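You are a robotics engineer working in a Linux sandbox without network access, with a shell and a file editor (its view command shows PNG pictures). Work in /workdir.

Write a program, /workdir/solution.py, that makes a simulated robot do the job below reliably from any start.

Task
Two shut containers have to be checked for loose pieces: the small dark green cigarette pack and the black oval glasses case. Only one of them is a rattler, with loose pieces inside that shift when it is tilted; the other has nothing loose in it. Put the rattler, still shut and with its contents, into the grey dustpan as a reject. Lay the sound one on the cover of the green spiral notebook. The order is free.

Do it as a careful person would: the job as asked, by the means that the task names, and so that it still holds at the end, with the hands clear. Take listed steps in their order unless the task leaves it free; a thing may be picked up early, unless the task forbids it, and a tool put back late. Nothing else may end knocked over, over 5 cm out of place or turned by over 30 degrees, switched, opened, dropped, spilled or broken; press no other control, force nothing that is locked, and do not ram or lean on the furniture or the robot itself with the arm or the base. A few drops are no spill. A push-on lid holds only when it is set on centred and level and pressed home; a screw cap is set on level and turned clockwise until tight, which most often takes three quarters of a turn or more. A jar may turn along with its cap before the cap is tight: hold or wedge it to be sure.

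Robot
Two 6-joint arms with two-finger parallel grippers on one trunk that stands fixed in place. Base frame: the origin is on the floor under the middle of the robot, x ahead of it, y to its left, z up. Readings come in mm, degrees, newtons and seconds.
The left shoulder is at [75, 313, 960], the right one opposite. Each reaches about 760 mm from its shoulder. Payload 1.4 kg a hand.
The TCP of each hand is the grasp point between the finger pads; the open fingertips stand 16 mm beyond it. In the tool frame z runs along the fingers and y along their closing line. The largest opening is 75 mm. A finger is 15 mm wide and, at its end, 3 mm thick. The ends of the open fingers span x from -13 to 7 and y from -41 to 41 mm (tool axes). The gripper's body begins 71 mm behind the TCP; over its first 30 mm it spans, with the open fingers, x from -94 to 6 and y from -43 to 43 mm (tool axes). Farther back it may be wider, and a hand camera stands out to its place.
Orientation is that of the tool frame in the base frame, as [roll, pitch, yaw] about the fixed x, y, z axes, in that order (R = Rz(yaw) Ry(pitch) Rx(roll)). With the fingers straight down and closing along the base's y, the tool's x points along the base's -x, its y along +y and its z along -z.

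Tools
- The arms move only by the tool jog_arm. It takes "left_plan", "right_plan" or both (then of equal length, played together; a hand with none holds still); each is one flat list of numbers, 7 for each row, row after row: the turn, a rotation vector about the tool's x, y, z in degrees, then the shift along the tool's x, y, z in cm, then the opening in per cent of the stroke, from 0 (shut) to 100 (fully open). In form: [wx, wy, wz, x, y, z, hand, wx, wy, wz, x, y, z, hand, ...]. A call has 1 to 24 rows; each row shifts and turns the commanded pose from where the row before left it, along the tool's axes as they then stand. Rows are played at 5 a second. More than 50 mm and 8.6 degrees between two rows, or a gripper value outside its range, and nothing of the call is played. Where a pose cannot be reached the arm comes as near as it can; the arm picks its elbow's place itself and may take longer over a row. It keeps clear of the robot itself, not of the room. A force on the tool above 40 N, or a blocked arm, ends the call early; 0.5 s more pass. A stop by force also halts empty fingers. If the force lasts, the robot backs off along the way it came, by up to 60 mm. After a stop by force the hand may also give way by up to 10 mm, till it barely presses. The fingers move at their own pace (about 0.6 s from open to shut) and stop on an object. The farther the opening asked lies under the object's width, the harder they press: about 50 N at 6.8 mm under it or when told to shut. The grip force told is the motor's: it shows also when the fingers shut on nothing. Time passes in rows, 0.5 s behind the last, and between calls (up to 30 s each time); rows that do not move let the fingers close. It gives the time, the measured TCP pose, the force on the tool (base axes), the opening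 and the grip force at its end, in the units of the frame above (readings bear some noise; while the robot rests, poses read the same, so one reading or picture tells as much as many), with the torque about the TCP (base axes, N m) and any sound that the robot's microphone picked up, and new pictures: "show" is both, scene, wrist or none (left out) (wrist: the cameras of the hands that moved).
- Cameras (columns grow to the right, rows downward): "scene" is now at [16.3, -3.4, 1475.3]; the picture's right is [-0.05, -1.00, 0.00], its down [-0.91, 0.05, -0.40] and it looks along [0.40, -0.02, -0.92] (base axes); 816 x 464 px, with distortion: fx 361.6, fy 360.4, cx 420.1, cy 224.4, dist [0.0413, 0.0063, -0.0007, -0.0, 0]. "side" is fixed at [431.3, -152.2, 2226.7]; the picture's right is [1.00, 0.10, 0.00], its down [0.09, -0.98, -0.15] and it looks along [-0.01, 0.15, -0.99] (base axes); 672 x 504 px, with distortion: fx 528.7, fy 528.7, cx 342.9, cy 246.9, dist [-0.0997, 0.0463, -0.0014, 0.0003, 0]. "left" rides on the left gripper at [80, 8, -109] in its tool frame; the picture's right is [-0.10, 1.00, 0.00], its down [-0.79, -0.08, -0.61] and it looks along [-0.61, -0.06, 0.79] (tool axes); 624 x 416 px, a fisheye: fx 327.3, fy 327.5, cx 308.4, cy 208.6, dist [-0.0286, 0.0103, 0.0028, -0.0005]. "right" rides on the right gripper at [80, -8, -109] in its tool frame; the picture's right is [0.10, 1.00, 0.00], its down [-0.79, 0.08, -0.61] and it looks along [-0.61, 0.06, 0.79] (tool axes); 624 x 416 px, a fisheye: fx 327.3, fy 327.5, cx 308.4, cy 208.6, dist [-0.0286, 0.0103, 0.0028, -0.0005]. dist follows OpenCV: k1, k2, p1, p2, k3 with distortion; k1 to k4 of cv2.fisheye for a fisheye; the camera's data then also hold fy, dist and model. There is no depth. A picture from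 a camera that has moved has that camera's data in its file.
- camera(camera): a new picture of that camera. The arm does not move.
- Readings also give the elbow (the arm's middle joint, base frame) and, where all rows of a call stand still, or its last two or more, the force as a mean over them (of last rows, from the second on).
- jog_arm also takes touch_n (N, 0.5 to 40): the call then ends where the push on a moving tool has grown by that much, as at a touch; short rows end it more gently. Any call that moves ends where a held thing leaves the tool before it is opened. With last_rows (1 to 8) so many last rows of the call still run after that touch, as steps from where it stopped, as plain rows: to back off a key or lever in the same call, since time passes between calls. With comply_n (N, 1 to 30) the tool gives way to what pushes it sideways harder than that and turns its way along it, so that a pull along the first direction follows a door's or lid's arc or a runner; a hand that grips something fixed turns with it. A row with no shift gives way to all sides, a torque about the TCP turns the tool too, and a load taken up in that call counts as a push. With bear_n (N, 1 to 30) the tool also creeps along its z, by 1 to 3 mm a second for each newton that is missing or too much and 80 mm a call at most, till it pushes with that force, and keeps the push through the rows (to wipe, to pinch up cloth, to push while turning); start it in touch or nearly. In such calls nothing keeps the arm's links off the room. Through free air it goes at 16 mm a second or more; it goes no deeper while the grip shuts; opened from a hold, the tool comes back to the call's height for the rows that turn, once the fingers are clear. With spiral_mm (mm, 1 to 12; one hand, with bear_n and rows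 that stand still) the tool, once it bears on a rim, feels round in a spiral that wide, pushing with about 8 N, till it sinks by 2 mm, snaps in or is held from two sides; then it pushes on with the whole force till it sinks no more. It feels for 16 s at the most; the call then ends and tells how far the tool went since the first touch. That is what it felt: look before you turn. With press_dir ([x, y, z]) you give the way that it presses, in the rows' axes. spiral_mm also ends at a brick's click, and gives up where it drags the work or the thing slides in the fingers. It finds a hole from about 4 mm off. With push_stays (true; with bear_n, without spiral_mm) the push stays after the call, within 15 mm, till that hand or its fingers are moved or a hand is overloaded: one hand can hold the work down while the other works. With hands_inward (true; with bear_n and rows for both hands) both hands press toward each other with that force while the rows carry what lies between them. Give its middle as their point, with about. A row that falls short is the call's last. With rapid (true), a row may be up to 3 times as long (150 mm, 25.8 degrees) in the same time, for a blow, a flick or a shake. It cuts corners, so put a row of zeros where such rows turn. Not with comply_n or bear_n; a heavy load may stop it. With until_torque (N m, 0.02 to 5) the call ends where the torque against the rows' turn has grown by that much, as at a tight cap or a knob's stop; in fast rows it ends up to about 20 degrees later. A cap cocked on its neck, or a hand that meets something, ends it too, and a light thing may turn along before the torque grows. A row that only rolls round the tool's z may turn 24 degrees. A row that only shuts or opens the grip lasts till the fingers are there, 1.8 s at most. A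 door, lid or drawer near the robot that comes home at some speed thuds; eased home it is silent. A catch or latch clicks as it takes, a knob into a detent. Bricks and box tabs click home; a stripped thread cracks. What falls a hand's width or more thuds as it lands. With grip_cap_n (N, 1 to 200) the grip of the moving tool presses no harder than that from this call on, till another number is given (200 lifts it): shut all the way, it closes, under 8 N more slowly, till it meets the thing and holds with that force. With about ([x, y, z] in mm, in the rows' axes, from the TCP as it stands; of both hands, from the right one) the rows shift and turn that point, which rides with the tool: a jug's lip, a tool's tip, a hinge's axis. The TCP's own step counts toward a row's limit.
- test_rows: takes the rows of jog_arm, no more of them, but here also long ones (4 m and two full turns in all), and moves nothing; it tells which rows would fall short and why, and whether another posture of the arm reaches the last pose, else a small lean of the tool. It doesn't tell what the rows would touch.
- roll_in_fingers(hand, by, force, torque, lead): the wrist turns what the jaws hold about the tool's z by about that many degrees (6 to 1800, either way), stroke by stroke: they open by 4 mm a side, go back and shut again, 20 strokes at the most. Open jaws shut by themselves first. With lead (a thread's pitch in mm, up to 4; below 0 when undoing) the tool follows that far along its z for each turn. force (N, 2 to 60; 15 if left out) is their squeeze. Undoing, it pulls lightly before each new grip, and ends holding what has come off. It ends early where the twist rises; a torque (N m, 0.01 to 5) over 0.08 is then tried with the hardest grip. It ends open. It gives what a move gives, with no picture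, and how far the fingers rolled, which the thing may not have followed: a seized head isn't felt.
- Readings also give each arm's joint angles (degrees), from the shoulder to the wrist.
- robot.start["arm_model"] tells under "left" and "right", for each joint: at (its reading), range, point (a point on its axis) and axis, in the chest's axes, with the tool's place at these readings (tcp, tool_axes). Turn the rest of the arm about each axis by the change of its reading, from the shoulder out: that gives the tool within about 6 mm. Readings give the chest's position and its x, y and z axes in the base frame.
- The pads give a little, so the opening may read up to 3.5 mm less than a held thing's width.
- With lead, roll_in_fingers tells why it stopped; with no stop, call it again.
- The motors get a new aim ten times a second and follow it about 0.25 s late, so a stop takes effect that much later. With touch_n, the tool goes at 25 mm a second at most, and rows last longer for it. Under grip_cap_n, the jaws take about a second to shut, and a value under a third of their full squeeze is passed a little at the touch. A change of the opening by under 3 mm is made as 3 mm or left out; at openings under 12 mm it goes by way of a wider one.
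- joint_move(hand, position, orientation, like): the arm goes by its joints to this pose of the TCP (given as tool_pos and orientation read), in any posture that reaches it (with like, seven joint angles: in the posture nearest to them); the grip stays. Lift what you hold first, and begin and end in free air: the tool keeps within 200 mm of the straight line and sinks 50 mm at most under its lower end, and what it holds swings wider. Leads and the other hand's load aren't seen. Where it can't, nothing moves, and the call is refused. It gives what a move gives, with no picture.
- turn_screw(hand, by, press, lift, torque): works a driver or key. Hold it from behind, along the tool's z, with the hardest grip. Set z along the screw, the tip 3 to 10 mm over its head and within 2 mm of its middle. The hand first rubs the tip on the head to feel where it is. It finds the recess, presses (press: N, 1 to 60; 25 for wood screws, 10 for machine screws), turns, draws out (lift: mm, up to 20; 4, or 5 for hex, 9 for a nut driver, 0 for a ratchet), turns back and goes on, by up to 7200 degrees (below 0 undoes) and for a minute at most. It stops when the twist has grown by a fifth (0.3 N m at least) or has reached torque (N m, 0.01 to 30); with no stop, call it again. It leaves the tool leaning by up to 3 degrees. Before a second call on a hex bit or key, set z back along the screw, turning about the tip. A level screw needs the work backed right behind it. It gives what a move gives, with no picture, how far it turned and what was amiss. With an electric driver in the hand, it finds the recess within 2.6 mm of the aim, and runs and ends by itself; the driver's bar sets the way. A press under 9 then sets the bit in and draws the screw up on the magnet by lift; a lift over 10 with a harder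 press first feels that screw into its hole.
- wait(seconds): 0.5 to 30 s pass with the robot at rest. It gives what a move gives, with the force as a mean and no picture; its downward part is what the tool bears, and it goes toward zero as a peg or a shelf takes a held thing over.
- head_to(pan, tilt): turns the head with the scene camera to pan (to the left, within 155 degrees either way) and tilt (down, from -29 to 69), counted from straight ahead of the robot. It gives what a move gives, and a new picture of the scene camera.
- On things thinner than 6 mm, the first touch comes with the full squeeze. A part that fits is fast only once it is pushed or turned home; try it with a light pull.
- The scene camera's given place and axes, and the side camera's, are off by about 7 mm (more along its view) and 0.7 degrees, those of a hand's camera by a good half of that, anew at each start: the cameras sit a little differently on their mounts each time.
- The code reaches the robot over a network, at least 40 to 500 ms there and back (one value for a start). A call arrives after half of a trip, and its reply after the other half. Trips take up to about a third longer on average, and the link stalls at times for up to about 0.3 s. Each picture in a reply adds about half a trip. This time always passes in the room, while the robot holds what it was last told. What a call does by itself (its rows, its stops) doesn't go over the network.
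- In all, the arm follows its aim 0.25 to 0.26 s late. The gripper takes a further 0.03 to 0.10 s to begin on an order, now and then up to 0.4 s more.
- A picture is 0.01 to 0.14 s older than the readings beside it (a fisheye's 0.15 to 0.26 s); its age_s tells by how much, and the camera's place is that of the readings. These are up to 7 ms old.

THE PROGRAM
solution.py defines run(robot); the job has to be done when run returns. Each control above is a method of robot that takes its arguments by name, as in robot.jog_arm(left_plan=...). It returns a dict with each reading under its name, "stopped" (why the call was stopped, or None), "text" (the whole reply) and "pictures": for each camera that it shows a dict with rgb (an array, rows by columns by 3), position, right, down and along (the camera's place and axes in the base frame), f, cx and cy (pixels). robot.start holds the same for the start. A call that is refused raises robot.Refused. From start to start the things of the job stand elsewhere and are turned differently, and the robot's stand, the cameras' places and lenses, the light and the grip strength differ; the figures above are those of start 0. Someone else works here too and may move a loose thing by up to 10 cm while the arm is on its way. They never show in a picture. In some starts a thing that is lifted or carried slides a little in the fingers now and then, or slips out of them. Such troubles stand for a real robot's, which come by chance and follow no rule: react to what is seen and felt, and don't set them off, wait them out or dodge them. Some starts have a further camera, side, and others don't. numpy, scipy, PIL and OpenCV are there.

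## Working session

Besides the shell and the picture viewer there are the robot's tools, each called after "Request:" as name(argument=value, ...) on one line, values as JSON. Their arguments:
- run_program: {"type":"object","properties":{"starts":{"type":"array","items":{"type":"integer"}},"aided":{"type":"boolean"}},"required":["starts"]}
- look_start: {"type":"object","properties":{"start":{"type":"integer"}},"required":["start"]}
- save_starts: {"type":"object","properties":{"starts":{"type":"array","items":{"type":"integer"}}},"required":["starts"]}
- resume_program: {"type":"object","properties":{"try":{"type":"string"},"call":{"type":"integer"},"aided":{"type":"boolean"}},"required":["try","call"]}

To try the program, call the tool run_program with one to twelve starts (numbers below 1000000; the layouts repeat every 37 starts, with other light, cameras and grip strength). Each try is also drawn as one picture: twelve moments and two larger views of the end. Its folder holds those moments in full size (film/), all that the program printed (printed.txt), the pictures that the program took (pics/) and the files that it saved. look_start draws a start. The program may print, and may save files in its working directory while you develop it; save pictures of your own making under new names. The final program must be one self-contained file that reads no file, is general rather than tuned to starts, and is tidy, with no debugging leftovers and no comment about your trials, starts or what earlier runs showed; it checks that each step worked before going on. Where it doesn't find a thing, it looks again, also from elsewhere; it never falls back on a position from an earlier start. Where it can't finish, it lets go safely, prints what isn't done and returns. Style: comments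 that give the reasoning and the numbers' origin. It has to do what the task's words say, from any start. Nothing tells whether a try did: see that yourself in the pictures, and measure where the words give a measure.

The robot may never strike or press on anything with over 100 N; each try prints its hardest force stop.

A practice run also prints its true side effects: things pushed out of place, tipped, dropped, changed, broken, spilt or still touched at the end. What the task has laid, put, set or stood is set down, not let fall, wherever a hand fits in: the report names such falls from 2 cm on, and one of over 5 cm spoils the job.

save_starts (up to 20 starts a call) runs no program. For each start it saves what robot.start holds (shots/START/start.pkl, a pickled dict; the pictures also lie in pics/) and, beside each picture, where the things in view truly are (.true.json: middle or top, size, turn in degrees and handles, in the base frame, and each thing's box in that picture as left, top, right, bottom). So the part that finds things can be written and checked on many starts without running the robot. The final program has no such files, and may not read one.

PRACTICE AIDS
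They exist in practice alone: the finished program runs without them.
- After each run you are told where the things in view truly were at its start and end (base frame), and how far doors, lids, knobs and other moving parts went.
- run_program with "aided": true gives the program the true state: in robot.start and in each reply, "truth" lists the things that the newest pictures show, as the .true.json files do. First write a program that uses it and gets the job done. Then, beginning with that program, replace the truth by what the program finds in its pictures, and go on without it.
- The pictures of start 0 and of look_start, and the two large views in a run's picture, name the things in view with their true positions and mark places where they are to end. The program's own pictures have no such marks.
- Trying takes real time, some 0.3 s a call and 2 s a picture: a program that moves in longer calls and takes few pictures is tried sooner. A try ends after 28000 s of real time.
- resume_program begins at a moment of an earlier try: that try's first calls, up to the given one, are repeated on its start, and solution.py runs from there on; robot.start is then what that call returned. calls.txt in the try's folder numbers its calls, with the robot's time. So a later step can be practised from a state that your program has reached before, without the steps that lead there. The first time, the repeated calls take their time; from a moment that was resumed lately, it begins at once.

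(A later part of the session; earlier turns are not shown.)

```bash
cd /workdir && cat src/c_vision.py
```

```text
# ------------------------------------------------------------------------------------ vision

class View:
    """A picture with its camera's geometry and a mask of the pixels that can be used."""

    def __init__(self, picture):
        self.place = np.array(picture['position'], float)
        u, _, v = np.linalg.svd(np.array([picture['right'], picture['down'], picture['along']], float))
        self.axes = u @ v
        self.focal = np.array([picture['f'], picture.get('fy', picture['f'])])
        self.centre = np.array([picture['cx'], picture['cy']])
        self.dist = np.array(picture.get('dist', np.zeros(5)), float)
        self.fisheye = picture.get('model') == 'fisheye'
        # Logarithms make edges equally strong in bright and dim light; the 6 calms the grain of black.
        rgb = np.asarray(picture['rgb'], np.float32)
        self.log = np.log(cv2.GaussianBlur(rgb, (0, 0), 0.6) + 6)
        red, green, blue = np.moveaxis(self.log, 2, 0)
        dark = -self.log.max(axis=2)
        # Most of the room is light grey, which gives its brightness and the camera's colour cast. The
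        # greens looked for are far from red but may lean to blue.
        cast = np.clip(np.median(green - red), -0.2, 0.15)
        self.features = np.dstack([dark - np.percentile(dark, 30), np.minimum(green - red - cast, green - blue + 0.25)])
        dark, green = np.moveaxis(self.features, 2, 0)
        # Glare adds white to the glossy pack, which thins its green as much as it lightens it.
        unglared = green * np.exp(np.clip(0.8 - dark, 0, 0.5))
        light = np.minimum((0.8 - dark) / 0.3, (0.25 - green) / 0.1)
        black = np.minimum((dark - 0.45) / 0.3, (0.35 - np.abs(green)) / 0.1)
        self.paint = np.clip(np.dstack([black, (unglared - 0.05) / 0.1, light]), 0, 1)
        self.novel = np.ones(rgb.shape[:2], np.float32)         # 0 where the middle of a container can't be
        self.usable = np.zeros(rgb.shape[:2], np.uint8)
        self.usable[2:-2, 2:-2] = 1
        if self.fisheye:        # the corners beyond 64 degrees are black
            v, u = np.indices(self.usable.shape)
            self.usable[np.hypot(u - self.centre[0], v - self.centre[1]) > 1.03 * self.focal[0]] = 0

    def pixels(self, points):
        q = (np.asarray(points, float) - self.place) @ self.axes.T
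        k = self.dist
        if self.fisheye:
            r = np.maximum(np.hypot(q[..., 0], q[..., 1]), 1e-9)
            t = np.arctan2(r, q[..., 2])
            xy = q[..., :2] * (t * np.polyval([k[3], k[2], k[1], k[0], 1], np.minimum(t * t, 1.5)) / r)[..., None]
        else:
            x, y = (q[..., i] / np.maximum(q[..., 2], 1.0) for i in (0, 1))
            r2 = np.minimum(x * x + y * y, 3.0)     # the lens model holds only inside the picture
            g = np.polyval([k[4], k[1], k[0], 1], r2)
            xy = np.stack([x * g + 2 * k[2] * x * y + k[3] * (r2 + 2 * x * x),
                           y * g + 2 * k[3] * x * y + k[2] * (r2 + 2 * y * y)], axis=-1)
        return np.clip(xy * self.focal + self.centre, -5000, 5000)

    def sample(self, image, pixels):
        """The image's values at a 2-D array of pixels, and whether each of them can be used."""
        u, v = (np.ascontiguousarray(pixels[..., i], np.float32) for i in (0, 1))
        return (cv2.remap(image, u, v, cv2.INTER_LINEAR, borderMode=cv2.BORDER_REPLICATE),
                cv2.remap(self.usable, u, v, cv2.INTER_NEAREST) > 0)

    def hide(self, points, margin=4):
        """Mask whatever lies behind the convex hull of these points."""
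        hull = cv2.convexHull(np.round(self.pixels(points)).astype(np.int32))
        cv2.fillConvexPoly(self.usable, hull, 0)
        cv2.polylines(self.usable, [hull], True, 0, 2 * margin)

    def rule_out(self, earlier):
        """Note as clutter all that looks as it did in an earlier view; the head repeats a pose within 2 pixels."""
        near = np.ones((5, 5))
        change = np.maximum(cv2.erode(earlier.log, near) - self.log, self.log - cv2.dilate(earlier.log, near))
        changed = (cv2.blur(change.max(axis=2), (3, 3)) > 0.2) | (earlier.usable == 0)
        self.novel = np.float32(cv2.dilate(np.uint8(changed), np.ones((21, 21))))


def cut(lines, spacing):
    """Cut polylines into short pieces: their starts, their ends and their sort of edge."""
    starts, ends, sorts = [], [], []
    for line, sort in lines:
        points = along(line, 2 + int(np.linalg.norm(np.diff(line, axis=0), axis=1).sum() / spacing))
        starts.append(points[:-1])
        ends.append(points[1:])
        sorts += [sort] * (len(points) - 1)
    return np.vstack(starts), np.vstack(ends), np.array(sorts)


def edges_of(kind, eye, pieces):
    """The edges that a thing shows to a camera at `eye`, both in the thing's own frame."""
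    lines = list(kind.lines)
    if kind.hull is not None:
        sight = -eye / np.linalg.norm(eye)
        right = np.cross(sight, [1.0, 0.0, 0.0])
        right /= np.linalg.norm(right)
        q = (kind.hull - eye) @ np.array([right, np.cross(right, sight), sight]).T
        rim = cv2.convexHull((1000 * q[:, :2] / q[:, 2:]).astype(np.float32), returnPoints=False).ravel()
        lines.append((kind.hull[np.r_[rim, rim[0]]], DARK))
    return cut(lines, 2 * (kind.size[0] + kind.size[1]) / pieces)


def fit_edges(view, edges, project, spread, reaches):
    """Adjust parameters until a model's edges lie on the picture's.

    edges(p) gives the model's pieces of edge, project(p, points) their pixels. The parameters start
    at zero and are held there with the standard deviations `spread`. Each round looks for edges as
    many pixels to either side as `reaches` says. Returns the parameters, the share of the model's
    edges that is in view, and the share of those that the picture confirms.
    """
    spread = np.asarray(spread, float)
    p = np.zeros(len(spread))
    for reach in reaches:
        starts, ends, sorts = edges(p)
        middles = (starts + ends) / 2
        at = project(p, middles)
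        run = project(p, ends) - project(p, starts)
        normal = run[:, ::-1] * [1, -1] / np.maximum(np.linalg.norm(run, axis=1), 1e-6)[:, None]
        # A step is the difference of the means to both sides. They are wide in the early rounds, so
        # that print and the case's thin strap hardly count. All is sampled in half pixels.
        band = max(4, min(int(1.4 * reach), 20))
        steps = np.arange(-2 * reach, 2 * reach + 1) / 2
        across = (np.arange(-2 * reach - band, 2 * reach + band) + 0.5) / 2
        profile, usable = view.sample(view.features, at[:, None] + across[:, None] * normal[:, None])
        profile = np.where((sorts == GREEN)[:, None], profile[..., 1], profile[..., 0])
        sums = np.cumsum(np.pad(profile, ((0, 0), (1, 0))), axis=1)
        rise = (sums[:, 2 * band:] - 2 * sums[:, band:-band] + sums[:, :-2 * band]) / band
        rise *= usable[:, 2 * band - 1:] & usable[:, :1 - 2 * band]
        rise[sorts == ANY] = np.abs(rise[sorts == ANY])
        best = np.argmax(rise * np.exp(-0.5 * (steps / (reach + 2)) ** 2), axis=1)
        rows = np.arange(len(best))
        peak = np.clip(rise - 0.6 * rise[rows, best][:, None], 0, None) * (np.abs(steps - steps[best][:, None]) <= 2)
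        offset = peak @ steps / np.maximum(peak.sum(axis=1), 1e-9)
        seen = usable[:, usable.shape[1] // 2]
        found = seen & (rise[rows, best] > 0.1)         # about three times the grain
        slope = np.stack([((project(p + 0.01 * step, middles) - at) * normal).sum(axis=1) / 0.01
                          for step in np.diag(spread)], axis=1)
        change = np.zeros(len(p))
        for scale in np.geomspace(reach, max(reach / 5, 0.7), 6):
            # Stray edges (shadows, print, the case's strap) fade as the scale shrinks. Neighbouring
            # pieces err alike, so each counts as uncertain by three times the scale.
            weight = found / (1 + ((offset - slope @ change) / scale) ** 2) ** 2 / (3 * scale) ** 2
            change = np.linalg.solve(slope.T * weight @ slope + np.eye(len(p)), slope.T * weight @ offset - p / spread)
        p = p + change * spread
    confirmed = found & (np.abs(offset - slope @ change) < 1.6)
    return p, seen.mean(), confirmed.sum() / max(seen.sum(), 1)


@dataclass(frozen=True, eq=False)
class Sighting:
    thing: Thing
    tilt: np.ndarray        # rotation from the camera's reported axes to its true ones
    seen: float             # share of its edges that is in view
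    quality: float          # share of those that is confirmed; halved if its colours are wrong


def as_shown(thing, tilt, pivot):
    """The pose in which a thing shows to a camera that is tilted about a pivot without knowing it."""
    return pose(pivot - tilt.T @ pivot, tilt.T) @ thing.frame


def refine(view, thing, pivot=None, reaches=(6, 4, 3, 3)):
    """Fit a thing that lies level near this guess.

    Its height is fitted too, by its size in the picture. With a pivot (the TCP, for a hand's camera)
    so is the hand's tilt, as the hand lies up to 6 degrees from its reading.
    """
    def decode(p):
        tilt = np.eye(3) if pivot is None else Rotation.from_rotvec([p[4], p[5], 0]).as_matrix()
        return replace(thing, place=thing.place + p[:3], yaw=thing.yaw + p[3]), tilt

    def frame(p):
        return as_shown(*decode(p), view.place if pivot is None else pivot)

    spread = [30, 30, 10, 0.3] + ([] if pivot is None else [rad(3), rad(3)])
    p, seen, confirmed = fit_edges(
        view, lambda p: edges_of(thing.kind, apply(np.linalg.inv(frame(p)), view.place), 120),
        lambda p, points: view.pixels(apply(frame(p), points)), spread, reaches)
    colours = [1.0]
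    for spots, colour in thing.kind.spots():
        paint, usable = view.sample(view.paint, view.pixels(apply(frame(p), spots))[None])
        if usable.any():        # print, glare or a thing on top may cover up to 40 % of a patch
            colours.append(paint[..., colour][usable].mean() / 0.6)
    return Sighting(*decode(p), seen, confirmed * (1 + min(colours)) / 2)


class Plan:
    """A picture laid flat on a level plane: a square of cells, rows along x and columns along y."""

    def __init__(self, view, middle, radius, cell):
        self.cell = cell
        ticks = np.arange(-radius, radius + cell, cell)
        self.places = np.asarray(middle, float) + np.stack(
            [*np.meshgrid(ticks, ticks, indexing='ij'), np.zeros((len(ticks),) * 2)], axis=-1)
        self.pixels = view.pixels(self.places)


def candidates(view, kind, middle, radius, count):
    """The likeliest poses of a thing within a radius: its edges are slid and turned over the plan."""
    cell, step = (3.0, rad(9)) if kind.size[0] < 100 else (5.0, rad(4))
    pad = int((0.5 * np.hypot(*kind.size[:2]) + 60) / cell)
    plan = Plan(view, middle + kind.level * UP, radius + pad * cell, cell)
    features, usable = view.sample(cv2.GaussianBlur(view.features, (0, 0), 1.5 if view.fisheye else 0.4), plan.pixels)
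    features = cv2.GaussianBlur(features, (0, 0), 1.0)
    usable = cv2.erode(usable.astype(np.uint8), np.ones((3, 3)))
    slopes = [[np.float32(usable * g) for g in np.gradient(features[..., k])] for k in (0, 1)]
    paint = cv2.GaussianBlur(view.sample(view.paint, plan.pixels)[0] * usable[..., None], (0, 0), 1.0)
    matches = {}

    def match(sort, sector):
        """How well each cell suits an edge that faces this way; capped, so no one edge rules."""
        if (sort, sector) not in matches:
            gx, gy = slopes[int(sort == GREEN)]
            c, s = np.float32(np.cos(sector * np.pi / 18)), np.float32(np.sin(sector * np.pi / 18))
            across, aslant = gx * c + gy * s, np.abs(gy * c - gx * s)
            fit = (0.5 * np.abs(across) if sort == ANY else across) - 0.5 * aslant
            matches[sort, sector] = np.clip(fit / 0.12, 0, 1)
        return matches[sort, sector]

    side = len(usable) - 2 * pad
    best, best_yaw = np.zeros((side, side), np.float32), np.zeros((side, side))
    for yaw in np.arange(0, 2 * np.pi if kind.two_ended else np.pi, step):
        frame = Thing(kind, middle, yaw).frame
        starts, ends, sorts = edges_of(kind, apply(np.linalg.inv(frame), view.place), 28)
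        rays = apply(frame, np.stack([starts, ends])) - view.place
        flat = view.place + rays * (middle[2] + kind.level - view.place[2]) / rays[..., 2:] - middle
        score = np.zeros_like(best)
        for start, end, sort in zip(*flat, sorts):
            i, j = pad + np.clip(np.round((start + end)[:2] / 2 / cell).astype(int), -pad, pad)
            score += match(sort, int(round(bearing(end - start) * 18 / np.pi + 9)) % 36)[i:i + side, j:j + side]
        colours = [sum(paint[i:i + side, j:j + side, colour] for i, j in
                       pad + np.round((apply(frame, spots) - middle)[:, :2] / cell).astype(int)) / len(spots)
                   for spots, colour in kind.spots()]
        score *= (1 + np.minimum(np.min(colours, axis=0) / 0.6, 1)) / len(sorts)
        best_yaw[score > best] = yaw
        best = np.maximum(best, score)
    # What stands upright at the desk's back, such as a book's spine, can look like a container lying far behind it.
    to_middle, *to_roots = (np.linalg.norm((plan.places - centre)[pad:-pad, pad:-pad, :2], axis=2)
                            for centre in (middle, *ROOTS.values()))
    best *= (to_middle < radius) & (np.minimum(*to_roots) < REACH + kind.size[1] / 2)
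    if kind.hull is not None:
        best *= view.sample(view.novel, plan.pixels[pad:-pad, pad:-pad])[0]
    found = []
    for _ in range(count):
        i, j = np.unravel_index(np.argmax(best), best.shape)
        found.append(Thing(kind, plan.places[i + pad, j + pad] - kind.level * UP, best_yaw[i, j]))
        cv2.circle(best, (int(j), int(i)), int(kind.size[1] / 3 / cell), 0, -1)
    return found


# A thing's outline changes with the angle that it is seen from, so the desk is searched in six parts.
TILES = np.array([[x, y, DESK] for x in (360, 680) for y in (-350, 50, 450)])


def moved(a, b, distance, degrees):
    return apart(a.place, b.place) > distance or abs(wrap(2 * (a.yaw - b.yaw))) / 2 > rad(degrees)


def rank(sighting, expected=None):
    """How sure a sighting is. Where the thing is expected it needs less proof, as glare may hide half of it."""
    trust = 1.35 if expected and not moved(sighting.thing, expected, 45, 20) else 1
    return sighting.quality * min(1, sighting.seen + 0.4) * trust


def find_from_afar(view, kind, middles=TILES, radius=260, expected=None):
    """The best sighting of a thing around one of these places, on a support of their height."""
    guesses = [guess for middle in middles for guess in candidates(view, kind, middle, radius, 3)]
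    guesses += [expected] if expected else []
    if kind.two_ended:
        guesses += [replace(guess, yaw=guess.yaw + np.pi) for guess in guesses]
    best = max((refine(view, guess) for guess in guesses), key=partial(rank, expected=expected))
    # From so far, size tells the height poorly: slide the thing along the line of sight to its support.
    sight = best.thing.place - view.place
    return replace(best, thing=replace(best.thing, place=view.place + sight * (middles[0][2] - view.place[2]) / sight[2]))


def find_from_hand(view, expected, pivot):
    """The best sighting of a thing near where it is expected, or up to 130 mm off if it was moved."""
    kind, reaches, key = expected.kind, (18, 12, 8, 5, 3, 3), partial(rank, expected=expected)
    guesses = [expected] + candidates(view, kind, expected.place, 130, 3)
    if kind.two_ended:
        guesses += [replace(guess, yaw=guess.yaw + np.pi) for guess in guesses[1:]]
    best = max((refine(view, guess, pivot, reaches) for guess in guesses), key=key)
    # A fit may have caught on a shadow or on the strap, so try again from a little to each side,
    # and from nearer and farther, as the arm's height can be 30 mm off.
    again = [replace(best.thing, place=apply(best.thing.frame, step) * [1, 1, 0] + expected.place * UP)
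             for step in ([0, 0, 0], [12, 0, 0], [-12, 0, 0], [0, 5, 0], [0, -5, 0])]
    sight = (best.thing.place - view.place) / (view.place[2] - best.thing.place[2])
    again += [replace(best.thing, place=best.thing.place + lower * sight) for lower in (-20, 20)]
    if kind.glossy:
        again += [replace(guess, kind=replace(kind, hull=kind.hull[kind.hull[:, 2] > 0])) for guess in again]
    best = max([best] + [refine(view, guess, pivot, reaches[1:]) for guess in again], key=key)
    return replace(best, thing=replace(best.thing, kind=kind))


def or_upset(sighting, postures, find, expected):
    """This sighting, unless it is doubtful and find(posture) fits clearly better for one of the postures."""
    others = [find(posture) for posture in postures if rank(sighting) < 0.85]
    return max([sighting] + others, key=lambda other: rank(other, expected) * (1.17 if other is sighting else 1))


def strap_side(view, frame):
    """Above zero if the case's strap, a dark line 2 mm wide, shows on its +y side; below zero if on the other."""
    x, across = np.meshgrid(np.linspace(-32, 32, 17), np.arange(-8.0, 7.0), indexing='ij')
    strengths = []
    for side in (1, -1):
        points = np.stack([x, side * (strap_reach(x) + across), np.full_like(x, CASE.level)], axis=-1)
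        dark, usable = view.sample(view.features[..., DARK], view.pixels(apply(frame, points)))
        line = (dark[:, 2:-2] - np.maximum(dark[:, :-4], dark[:, 4:])) * (usable[:, :-4] & usable[:, 4:])
        strengths.append(np.clip(line, 0, None).max(axis=1).mean())
    return strengths[0] - strengths[1]


def fit_mount(view, tool):
    """Where the open fingers truly are in a hand camera's picture.

    The camera sits some 3 mm off on its mount, half of what the case leaves free beside each finger.
    Returns the shift, in the tool's axes, and the share of the fingers' outline that was confirmed.
    """
    outline = np.array([[6.5, 58.5, -45], [6.5, 49.5, -24], [6.5, 45, -12], [6.5, 42.5, 0], [6.5, 40.5, 12],
                        [6, 39, 17], [0, 38, 17], [-6, 37.5, 13], [-13, 37.5, 6], [-25, 37.5, -12], [-40, 37.5, -35]])
    edges = cut([(outline, DARK), (outline[::-1] * [1, -1, 1], DARK)], 2.0)
    shift, _, confirmed = fit_edges(view, lambda p: edges, lambda p, points: view.pixels(apply(tool, points + p)),
                                    [4, 4, 4], (24, 14, 9, 5, 3, 3))
    return shift, confirmed


def hide_hand(view, tool, width):
    """Mask the fingers and the gripper's body in its own camera's picture."""
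    for side in (1, -1):
        for part in ([[7, 0, 17], [7, 4, 14], [-13, 0, 8], [7, 8, -14], [-27, 0, -14]],
                     [[7, 8, -14], [-27, 0, -14], [7, 27, -54], [7, 27, -68], [-65, 0, -68]]):
            view.hide(apply(tool, (np.array(part) + [0, width / 2, 0]) * [1, side, 1]))
    view.hide(apply(tool, [[6, y, z] for y in range(-60, 61, 20) for z in (-62, -100)]))
```

```bash
cd /workdir && cat src/d_arm.py src/e_plan.py
```

```text
# -------------------------------------------------------------------------------------- arms

class Trouble(Exception):
    """A step did not work. The job goes on from a fresh look."""


def facing(heading, lean, roll=0.0):
    """Axes of a hand that points down, leans toward `heading` and is then rolled.

    Without a roll its camera hangs on the underside, so it can lean 45 degrees at most at the desk.
    """
    return turn(2, heading) @ turn(1, np.pi - lean) @ turn(2, roll)


def hand_points(width):
    """Points all over a hand with that opening, in the tool's axes: the fingers' first."""
    fingers = [[x, side * (width / 2 + y), z] for side in (1, -1) for x, y, z in (
        (6, 2, 17), (-6, 2, 13), (7, 8, -12), (-25, 5, -12), (7, 16, -33), (7, 27, -55), (-50, 15, -55))]
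    body = [[x, y, z] for x in range(-94, 7, 25) for y in (-43, 0, 43) for z in (-71, -101)]
    camera = [[x, y, z] for x in (68, 98) for y in (-22, 22) for z in (-102, -130)]
    wrist = [[x, y, -166] for x in (-80, -8) for y in (-36, 36)]
    return np.array(fingers + body + camera + wrist, float)


OPEN_HAND = hand_points(75)


def headroom(tool):
    """How far a hand could sink before it meets the robot's own body.

    That is a wide plate which reaches to x = 165 and, with the margin that the robot keeps, z = 875.
    A steep ramp stands for its front face, so that paths climb over it smoothly.
    """
    x, _, z = apply(tool, OPEN_HAND).T
    return (z - 875 + 4 * np.maximum(x - 165, 0)).min()


def raised(tool):
    return shifted(tool, max(-headroom(tool), 0) * UP)


def in_steps(between, longest, widest):
    """The fewest poses along a path from between(0) to between(1) with steps that short, clear of the body."""
    for count in range(1, 100):
        path = [raised(between(part)) for part in np.linspace(0, 1, count + 1)]
        if all(np.linalg.norm(b[:3, 3] - a[:3, 3]) < longest
               and Rotation.from_matrix(a[:3, :3].T @ b[:3, :3]).magnitude() < widest for a, b in zip(path, path[1:])):
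            break
    return path[1:]


class Reach:
    """Kinematics of one arm. Lengths and limits are those of robot.start['arm_model'].

    The joints are: swivel, shoulder, elbow, wrist pitch, wrist yaw and roll.
    """
    OFFSET, UPPER, FORE, BEND, WRIST = 20.0, 264.0, 252.3, rad(13.76), 74.0
    TCP = np.array([44.0, 0.0, 166.3])      # from the last two joints, in the tool's axes
    # 5 degrees inside the limits. The elbow stays 18 degrees short of straight: nearer to it, the
    # joints' friction is reckoned as a force of over 40 N and stops the arm.
    LOW, HIGH = rad([-100, -83, 32, -83, -83, -113]), rad([100, 113, 170, 83, 83, 113])

    def __init__(self, side):
        self.side = side
        self.outward = 1 if side == 'left' else -1
        self.root = ROOTS[side]

    def links(self, q):
        """The places of shoulder, elbow, wrist and last joints, and the tool's pose."""
        swivel = turn(2, q[0])
        joints = [self.root + swivel[:, 0] * self.OFFSET]
        for length, pitch in ((self.UPPER, q[1]), (self.FORE, q[1] + q[2] - self.BEND), (self.WRIST, sum(q[1:4]))):
            joints.append(joints[-1] + swivel @ [np.sin(pitch), 0, np.cos(pitch)] * length)
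        axes = swivel @ turn(1, sum(q[1:4])) @ turn(0, q[4]) @ turn(2, q[5])
        return joints, pose(joints[-1] + axes @ self.TCP, axes)

    def angles(self, tool):
        """Joint angles for a pose, elbow up. Out of reach, the elbow comes out straight."""
        x, y, z = tool[:3, 3] - tool[:3, :3] @ self.TCP - self.root
        swivel = np.arctan2(y, x)
        axes = turn(2, -swivel) @ tool[:3, :3]
        pitch = np.arctan2(axes[0, 2], axes[2, 2]) % (2 * np.pi)
        out, up = np.hypot(x, y) - self.OFFSET - self.WRIST * np.sin(pitch), z - self.WRIST * np.cos(pitch)
        bend = np.arccos(np.clip((out ** 2 + up ** 2 - self.UPPER ** 2 - self.FORE ** 2)
                                 / (2 * self.UPPER * self.FORE), -1, 1))
        shoulder = np.arctan2(out, up) - np.arctan2(self.FORE * np.sin(bend), self.UPPER + self.FORE * np.cos(bend))
        elbow = bend + self.BEND
        return np.array([swivel, shoulder, elbow, pitch - shoulder - elbow,
                         -np.arcsin(np.clip(axes[1, 2], -1, 1)), np.arctan2(axes[1, 0], axes[1, 1])])

    def slack(self, tool):
        """How far the tightest joint is from its limit; below zero the pose is out of reach.

        Each 4 mm of headroom count as a degree.
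        """
        q = self.angles(tool)
        slack = min((q - self.LOW).min(), (self.HIGH - q).min())
        return slack if slack < -0.1 else min(slack, rad(headroom(tool) / 4))

    def inward(self, place):
        """Level direction from a place toward the arm's root."""
        return (self.root - place) * [1, 1, 0] / apart(self.root, place)

    def within_reach(self, tool, elbow=LOW[2]):
        """The pose, drawn in till the elbow is bent that far, and raised clear of the robot's body."""
        while self.angles(tool)[2] < elbow and apart(tool[:3, 3], self.root) > 200:
            tool = shifted(tool, 2 * self.inward(tool[:3, 3]))
        return raised(tool)


class Arm(Reach):
    """One arm, with its last readings, its commanded pose and what its camera has taught it."""

    def __init__(self, robot, side):
        super().__init__(side)
        self.robot = robot
        self.readings = robot.start
        self.aim = self.tool            # the commanded pose, from which the rows count
        self.opening = 75.0             # as commanded
        self.load = None                # the kind of thing that is held,
        self.grip = None                # the tool's pose in that thing's frame,
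        self.width = None               # the opening when it was gripped,
        self.source = None              # and the thing as it lay before
        self.sounds = 0                 # calls in which the microphone picked something up
        self.offset = np.zeros(3)       # from a place as the head sees it to the same in this arm's readings
        self.mount, self.mount_quality = np.zeros(3), 0.0
        self.fit_camera()

    def read(self, name):
        return self.readings[f'{self.side}_{name}']

    @property
    def tool(self):
        return pose(self.read('tool_pos'), Rotation.from_euler('xyz', self.read('orientation'), degrees=True).as_matrix())

    def jog(self, path, **options):
        """One call of jog_arm through these poses, one to a row."""
        rows = []
        for target in path:
            step = np.linalg.inv(self.aim) @ target
            rows += [*Rotation.from_matrix(step[:3, :3]).as_rotvec(degrees=True), *step[:3, 3] / 10, self.opening / 0.75]
            self.aim = target
        try:
            self.readings = self.robot.jog_arm(**{f'{self.side}_plan': [float(v) for v in rows]}, **options)
        except self.robot.Refused as refusal:
            self.aim = self.tool
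            raise Trouble(f'a move of the {self.side} arm was refused: {refusal}') from refusal
        heard = self.readings.get('heard')
        self.sounds += bool(heard) and 'thud' not in str(heard)     # a thud is something that fell

    def play(self, path, show=False, **options):
        """Go through these poses, and check that the arm got there and still has its load."""
        for first in range(0, len(path), 24):
            if show and first + 24 >= len(path):
                options['show'] = 'wrist'
            self.jog(path[first:first + 24], **options)
            problem = self.readings['stopped']
            # A row that falls short ends the call too, but does not count as a stop.
            if not problem and 'out of reach' in self.readings['text']:
                problem = 'it did not get to where it was sent'
            if not problem and np.linalg.norm(self.tool[:3, 3] - self.aim[:3, 3]) > 50:
                problem = 'something holds it back'
                self.jog([self.tool], rapid=True)
            if problem:         # the robot's own command is then back at about where the tool is
                self.aim = self.tool
            # Fingers without force are either on their way to shut, or have only eased for a moment.
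            if self.load and (problem or self.read('grasp_force') < self.load.squeeze / 4):
                self.jog([self.aim] * 5, **options)
            if self.load and self.read('width') < 12:
                problem, self.load = f'the {self.load.name} is no longer in the fingers', None
            if problem:
                raise Trouble(f'{self.side} arm: {problem}')

    def line(self, aim, pace=20, rest=0, **options):
        """Straight to a commanded pose, by `pace` mm and 6 degrees a row at most, then `rest` rows at rest."""
        start = self.aim
        shift = aim[:3, 3] - start[:3, 3]
        spin = Rotation.from_matrix(start[:3, :3].T @ aim[:3, :3]).as_rotvec()
        path = in_steps(lambda part: pose(start[:3, 3] + shift * part, start[:3, :3] @ Rotation.from_rotvec(
            spin * part).as_matrix()), pace, rad(6))
        self.play(path + [path[-1]] * rest, **options)

    def move(self, target, **options):
        """Straight to a nearby pose, counted from where the tool is.

        The soft arm trails its command by up to 15 mm. So the next step of an approach makes up for
        what the one before left over.
        """
        tool = self.tool
        self.line(self.within_reach(pose(self.aim[:3, 3] + target[:3, 3] - tool[:3, 3],
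                                         target[:3, :3] @ tool[:3, :3].T @ self.aim[:3, :3])), **options)

    def rise(self, height, **options):
        """Straight up. A stretched arm lifts poorly, so it draws in as it goes: a degree at the elbow for 7 mm."""
        self.line(self.within_reach(shifted(self.aim, height * UP), self.LOW[2] + rad(max(height, 0) / 7)), **options)

    def swing(self, *targets, rest=0, **options):
        """Long moves through free air, by the joints so that none meets its limit; slower with a load.

        When a nearly straight elbow bends or stretches fast, the hand strays up to 50 mm above or below
        its readings. So the swing keeps it bent by 50 degrees, and the rest goes by 3 mm a row.
        """
        def between(start, target, part):
            first, last = self.angles(start), self.angles(target)
            tool = self.links(first + (last - first) * part)[1]
            return shifted(tool, max(start[2, 3] + (target[2, 3] - start[2, 3]) * part - tool[2, 3], 0) * UP)

        def creep(start, target):
            return list(np.linspace(start, target, 1 + int(np.ceil(apart(start[:3, 3], target[:3, 3]) / 3))))[1:]

        bent = partial(self.within_reach, elbow=rad(50))
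        path = [self.aim] + creep(self.aim, bent(self.aim))
        for target in map(bent, targets):
            path += in_steps(partial(between, path[-1], target), *((50, rad(11)) if self.load else (70, rad(14))))
            path.append(path[-1])           # fast rows would cut the corner without this rest
        path += creep(path[-1], self.within_reach(targets[-1]))
        self.play(path[1:] + [path[-1]] * rest, rapid=True, **options)

    def park(self):
        """Fold the arm out to its side, high above the desk and out of the head's view of it."""
        self.opening = 75.0
        parked = self.links(rad([72 * self.outward, 10, 88, 80, 0, 0]))[1]
        if not np.allclose(self.aim, parked, atol=0.01):
            self.swing(parked)

    def learn_offset(self, change):
        self.offset = np.clip(self.offset + change, -45, 45)

    def fit_camera(self):
        """Keep the best fit of the open fingers; a dark background spoils some."""
        if self.read('width') > 73:
            mount, quality = fit_mount(View(self.readings['pictures'][self.side]), self.tool)
            if quality > max(self.mount_quality, 0.6):
                self.mount, self.mount_quality = mount, quality

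    def hide_in(self, view):
        """Mask this arm and its load in another camera's picture. Its links are about 110 mm thick."""
        joints, tool = self.links(self.angles(self.tool))
        cube = np.array([[x, y, z] for x in (-55, 55) for y in (-55, 55) for z in (-55, 55)])
        for a, b in zip(joints, joints[1:]):
            view.hide(np.vstack([a + cube, b + cube]), 2)
        view.hide(apply(tool, hand_points(self.read('width'))))
        if self.load:
            view.hide(apply(tool @ np.linalg.inv(self.grip), self.load.hull))

    def view(self):
        """The picture that came with the last move, with the hand masked."""
        self.fit_camera()
        view = View(self.readings['pictures'][self.side])
        view.place -= self.tool[:3, :3] @ self.mount
        hide_hand(view, self.tool, self.read('width'))
        return view
# ---------------------------------------------------------------------------------- planning
# Choices are weighed by costs. A cost of 1 is a small drawback, and infinity rules a choice out.

TILT = rad(60)                          # loose things slide at 45 degrees at the latest
DEPTH = 18.5                            # height of the TCP over the foot of a thing that it grips
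HOOK = 15.0                             # how far under the pack's top the fingertips go to move it
TIP = np.array([1.0, 0.0, 17.0])        # the end of the shut fingers, in the tool's axes


def gap(points, things):
    """The least room between these points and the things; below zero a point is inside one."""
    least = np.inf
    for thing in things:
        x, y, z = ((points - thing.place) @ turn(2, thing.yaw)).T
        for x0, x1, y0, y1, top in thing.kind.blocks:
            least = min(least, np.max([x0 - x, x - x1, y0 - y, y - y1, z - top], axis=0).min())
    return least


def footprint(thing):
    """Points along a container's outline; the case's round ends count as cut off by 5 mm."""
    x, y = np.array(thing.kind.size[:2]) / 2 - (5 if thing.kind is CASE else 0)
    return apply(thing.frame, along(rectangle(-x, x, y, 0), 25))


def margin(points, goal):
    """How far these points lie inside the goal's bed; below zero one sticks out."""
    x0, x1, half_width, _ = goal.kind.bed
    x, y, _ = apply(np.linalg.inv(goal.frame), points).T
    return np.min([x - x0, x1 - x, half_width - np.abs(y)])


def strain(arm, thing, grip, things):
    """Cost of holding a thing where it lies.

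    The head's places are off by about 20 mm, so 25 mm of room and 20 degrees in each joint should be spare.
    A hand that seems to lack a few millimetres may still fit, and is the last resort.
    """
    tool = thing.frame @ grip
    slack = arm.slack(tool)
    if slack < 0:
        return np.inf
    higher = [other for other in things if other.place[2] + other.kind.size[2] > thing.place[2] + 3]
    room = gap(apply(tool, OPEN_HAND), higher)
    if room < -12:
        return np.inf
    return max(1 - slack / rad(20), 0) * 3 + max(1 - room / 25, 0) ** 2 * 6 + max(-room, 0) * 2


def grips(kind):
    """Ways to hold a container across its width: (cost, the tool's pose in its frame).

    A lean of about 20 degrees lays more of the pads along the thing, which steadies it. Leaning farther
    adds reach, and so does holding it nearer to one end. The grip is deep, so that the thing can slide
    a long way before it falls: it leaves 2 mm under the tips.
    """
    return [(((lean - 20) / 18) ** 2 + max(lean - 35, 0) / 5 + (shift / 14) ** 2,
             pose(turn(2, end) @ [-shift, 0, DEPTH], facing(end, rad(lean))))
            for end in (0, np.pi) for lean in (0, 10, 20, 28, 35, 40, 45) for shift in kind.shifts]


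def way_in(kind, grip):
    """Where the fingers go down for a grip.

    The case and its strap leave them only 1 mm a side at the middle. So they go down 44 mm from it,
    where the strap is lower, and then glide along to the middle, which centres the case.
    """
    return pose([np.copysign(44, grip[0, 3]), 0, DEPTH], grip[:3, :3]) if kind is CASE else grip


def holds_on(arm, thing, things):
    """The grips that this arm can take on a thing where it lies, with their costs."""
    found = [(cost + max(strain(arm, thing, tool, things) for tool in (grip, way_in(thing.kind, grip))), grip)
             for cost, grip in grips(thing.kind)]
    return [(cost, grip) for cost, grip in found if cost < np.inf]


def berths_on(goal, kind):
    """Places for a container on or in its goal: (cost, the container there), the best first."""
    x0, x1, half_width, height = goal.kind.bed
    found = []
    for yaw in goal.yaw + rad(np.arange(0, 360, 15)):
        outline = footprint(Thing(kind, np.zeros(3), yaw))
        for x in np.arange(-45, 46, 15) + (x0 + x1) / 2:
            for y in np.linspace(-0.7, 0.7, 11) * half_width:
                berth = Thing(kind, apply(goal.frame, [x, y, height]), yaw)
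                room = margin(outline + berth.place, goal)
                if room > (-8 if goal.kind is NOTEBOOK else 0):     # an end may overhang the cover, but not a wall
                    found.append((max(1 - room / 50, 0) ** 2 * 12 + np.hypot(x - (x0 + x1) / 2, y) / 60, berth))
    return sorted(found, key=lambda entry: entry[0])


def best_berth(arm, grip, berths, things):
    """The cheapest of these berths for a thing held with this grip: (cost, berth)."""
    best = np.inf, None
    for cost, berth in berths:
        if cost >= best[0]:
            break
        cost += strain(arm, berth, grip, things)
        if cost < best[0]:
            best = cost, berth
    return best


def bare_berths(view, ground, lifted, things):
    """Places on the bare desk for a container, each with the room that is left around it: a list for each turn.

    The floor is as grey as the desk, so only the area about `ground` counts, where things have lain.
    """
    cell = 5.0
    plan = Plan(view, MIDDLE, 460, cell)
    log, usable = view.sample(view.log, plan.pixels)
    light = view.sample(view.paint, plan.pixels)[0][..., LIGHT]

    def covered(thing, rim):
        inside = np.abs((plan.places - thing.place) @ turn(2, thing.yaw))[..., :2] < np.array(thing.kind.size[:2]) / 2 + rim
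        return inside.all(axis=2)

    # Edges of things are steeper than 4 % a cell; the arms' soft shadows are not.
    steep = np.hypot(*np.gradient(cv2.GaussianBlur(log, (0, 0), 0.8), axis=(0, 1))).max(axis=2) > 0.04
    bare = usable & (light > 0.5) & ~steep | covered(lifted, 25)        # the rim takes in its shadow and what it hides
    for thing in things:        # the dustpan's floor looks like the desk, too
        bare &= ~covered(thing, 0)
    room = cell * cv2.distanceTransform(np.uint8(bare), cv2.DIST_L2, 5)
    hull = cv2.convexHull(np.array(ground, np.float32)[:, :2].copy())
    spots = np.array([place for place, radius in zip(plan.places[20:-20:3, 20:-20:3].reshape(-1, 3), room[20:-20:3, 20:-20:3].flat)
                      if cv2.pointPolygonTest(hull, (float(place[0]), float(place[1])), True) > -0.8 * radius])
    found = []
    for yaw in rad(np.arange(0, 180, 15)):
        outline = footprint(Thing(lifted.kind, np.zeros(3), yaw))
        cells = np.round((spots.reshape(-1, 1, 3) + outline - plan.places[0, 0]) / cell).astype(int)
        found.append([(least, Thing(lifted.kind, spot, yaw))
                      for spot, least in zip(spots, room[cells[..., 0], cells[..., 1]].min(axis=1)) if least >= cell])
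    return found


def relay_berths(giver, taker, kind, choices, berths, things):
    """Of these places on the desk, those from which the taker can go on to one of the berths."""
    onward = [(cost + best_berth(taker, grip, berths, things)[0], grip) for cost, grip in grips(kind)]
    onward = sorted([(cost, grip) for cost, grip in onward if cost < np.inf], key=lambda entry: entry[0])[:16]

    def cramped(room):      # the open fingers stand out by up to 20 mm
        return max(1 - room / 30, 0) ** 2 * 10

    def far(place):         # a hand leans out easily from 380 to 520 mm
        return sum(max(abs(apart(place, arm.root) - 450) - 70, 0) for arm in (taker, giver)) / 40

    found = []
    for alike in choices:
        for room, berth in sorted(alike, key=lambda entry: cramped(entry[0]) + far(entry[1].place))[:18:2]:
            if gap(footprint(berth), things) > 8:
                cost = cramped(room) + min([np.inf] + [cost + strain(taker, berth, grip, things) for cost, grip in onward])
                found += [(cost, berth), (cost, replace(berth, yaw=berth.yaw + np.pi))]
    return found


def pushing_pose(arm, tip, roll, tilt):
    """The steepest pose in which the shut fingers, coming from the arm's root, reach this place.

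    Rolled on its side the hand can lean by 67 degrees before its body is as low as its tips. The
    fingers stand 44 mm off the wrist's axis, so turning them back toward it by 7 degrees adds reach.
    """
    for lean in rad(np.arange(25, 68, 2)):
        axes = tilt.T @ facing(bearing(tip - arm.root) - np.sign(roll) * rad(7), lean, roll)
        tool = pose(tip - axes @ TIP, axes)
        if arm.slack(tool) > (rad(10) if lean < rad(60) else 0):
            return tool
    return None


def strokes(pack, root, reach):
    """Ways to move the pack with the shut fingers: (worth, where the tips go down, direction, length).

    Flat on its top the fingers only slide. But with their tips past an edge that faces away from the
    robot they rest on that edge, and the pack follows them. A pack that points at the robot may have
    no such edge within reach; it is first turned about 35 degrees askew.
    """
    out = (pack.place - root) * [1, 1, 0] / apart(pack.place, root)
    across = np.cross(UP, out)
    x, y, z = pack.kind.size
    corners = apply(pack.frame, rectangle(-x / 2, x / 2, y / 2, z - HOOK))
    half_span = ((corners - pack.place) @ across).max()
    whole_way = np.clip(apart(pack.place, root) - 490, 50, 100)     # grips are easy within about 500 mm
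    askew = np.degrees(np.arccos(abs(pack.frame[:3, 0] @ out)))
    for side in zip(corners, corners[1:]):
        normal = np.cross(side[1] - side[0], UP) / apart(*side)
        away, hand = normal @ out, np.copysign(1, normal @ across)
        if away > np.cos(rad(68)):
            # The fingers slide along the edge if they are drawn more than about 40 degrees off its normal.
            way = turn(2, hand * max(np.arccos(min(away, 1)) - rad(35), 0)) @ -out
            for point in np.linspace(*side, 13):
                # The tips should be 13 mm outside the edge: their half width and the arm's error.
                past = min(13 / away, 25, reach - apart(point, root))
                aside = abs((point - pack.place) @ across)
                sureness = np.clip((half_span - aside + 3) / 15, 0, 1) / (1 + np.exp((4 - past * away) / 3))
                # Tips that may ride over the top must stop short of the near edge, or they flip the pack.
                length = whole_way if past * away > 8 else (past * away + 32) / away
                if length > 15:
                    yield sureness * (1 + away) / 2 * (1 - aside / 200), point + past * out, way, min(length, whole_way)
        elif askew < 22 and -0.6 < away < 0.2:
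            # A push next to a side's near corner turns the pack by about a degree a mm; it follows that corner in.
            near, far = sorted(side, key=lambda corner: apart(corner, root))
            way = turn(2, -hand * rad(25)) @ -normal
            yield 0.3 if away < 0 else 0.2, near + 16 * (far - near) / apart(*side) - 14 * way, way, 55 - askew


def best_stroke(arm, pack, things, tilt, chance):
    """The tool's poses along the best stroke that keeps the hand and the pack off the other things.

    Chance has a part in the choice, so that a stroke which did nothing is not simply repeated.
    """
    inward = arm.inward(pack.place)
    foot = pack.place + apart(pack.place, arm.root) * inward + (pack.kind.size[2] - HOOK) * UP     # under the root
    reach = next((reach for reach in range(790, 500, -2) if all(
        pushing_pose(arm, foot - reach * inward, roll, tilt) is not None for roll in (np.pi / 2, -np.pi / 2))), 500)
    choices = [(worth * part * np.cos(bend) ** 4, start, turn(2, bend) @ way * length * part)
               for worth, start, way, length in strokes(pack, arm.root, reach - 1)
               for worth in [worth * chance.uniform(0.75, 1)] for part in (1, 0.7, 0.4) for bend in rad([0, 20, -20])]
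    for _, start, step in sorted(choices, key=lambda choice: -choice[0]):
        if min(gap(footprint(pack) + step * part, things) for part in (0.5, 1)) < 8:
            continue
        # The fingers push with their straight edge, which is on the camera's side, if there is room for it.
        roll = np.copysign(np.pi / 2, np.cross(step, inward)[2])
        for roll in (roll, -roll):
            path = [pushing_pose(arm, point, roll, tilt) for point in np.linspace(start, start + step, 3)]
            if all(tool is not None and gap(apply(tool, hand_points(0)), things) > 8 for tool in path):
                return path
    return None


def tilted(arm, spot, heading, angle):
    """The tool's pose with its load tilted lengthwise above a spot, as low as both stay clear."""
    axes = turn(2, heading) @ arm.grip[:3, :3] @ turn(1, angle)
    points = np.vstack([hand_points(arm.load.size[1]), apply(np.linalg.inv(arm.grip), arm.load.hull)])
    return pose([*spot[:2], DESK + CARRY + 5 - (points @ axes[2]).min()], axes)


def tilting_poses(arm, spot):
    """Poses near a spot with the load level, tilted one way and tilted the other.

    The wrist can't tilt both ways in one place, so each pose has a place and a heading of its own.
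    """
    steps = [np.array([x, y, 0]) for x in range(-150, 151, 50) for y in range(-150, 151, 50)]
    choices = []
    for angle in (0, TILT, -TILT):
        poses = [tilted(arm, spot, heading, angle) for heading in rad(np.arange(0, 360, 15))]
        choices.append([(np.linalg.norm(step) / 100, arm.angles(shifted(tool, step)), shifted(tool, step))
                        for tool in poses for step in steps if arm.slack(shifted(tool, step)) > rad(3 if angle else 10)])
    if not all(choices):
        raise Trouble(f'the {arm.side} arm has no room to tilt the {arm.load.name}')
    costs, angles = ([np.array([choice[k] for choice in some]) for some in choices] for k in (0, 1))
    # Each tilted pose should be near the level one in its joints, and that near the present pose.
    ways = [costs[k] + np.linalg.norm(angles[0][:, None] - angles[k], axis=2) for k in (1, 2)]
    total = costs[0] + sum(way.min(axis=1) for way in ways) + np.linalg.norm(angles[0] - arm.angles(arm.aim), axis=1) / 4
    level = np.argmin(total)
    return choices[0][level][2], choices[1][ways[0][level].argmin()][2], choices[2][ways[1][level].argmin()][2]
```

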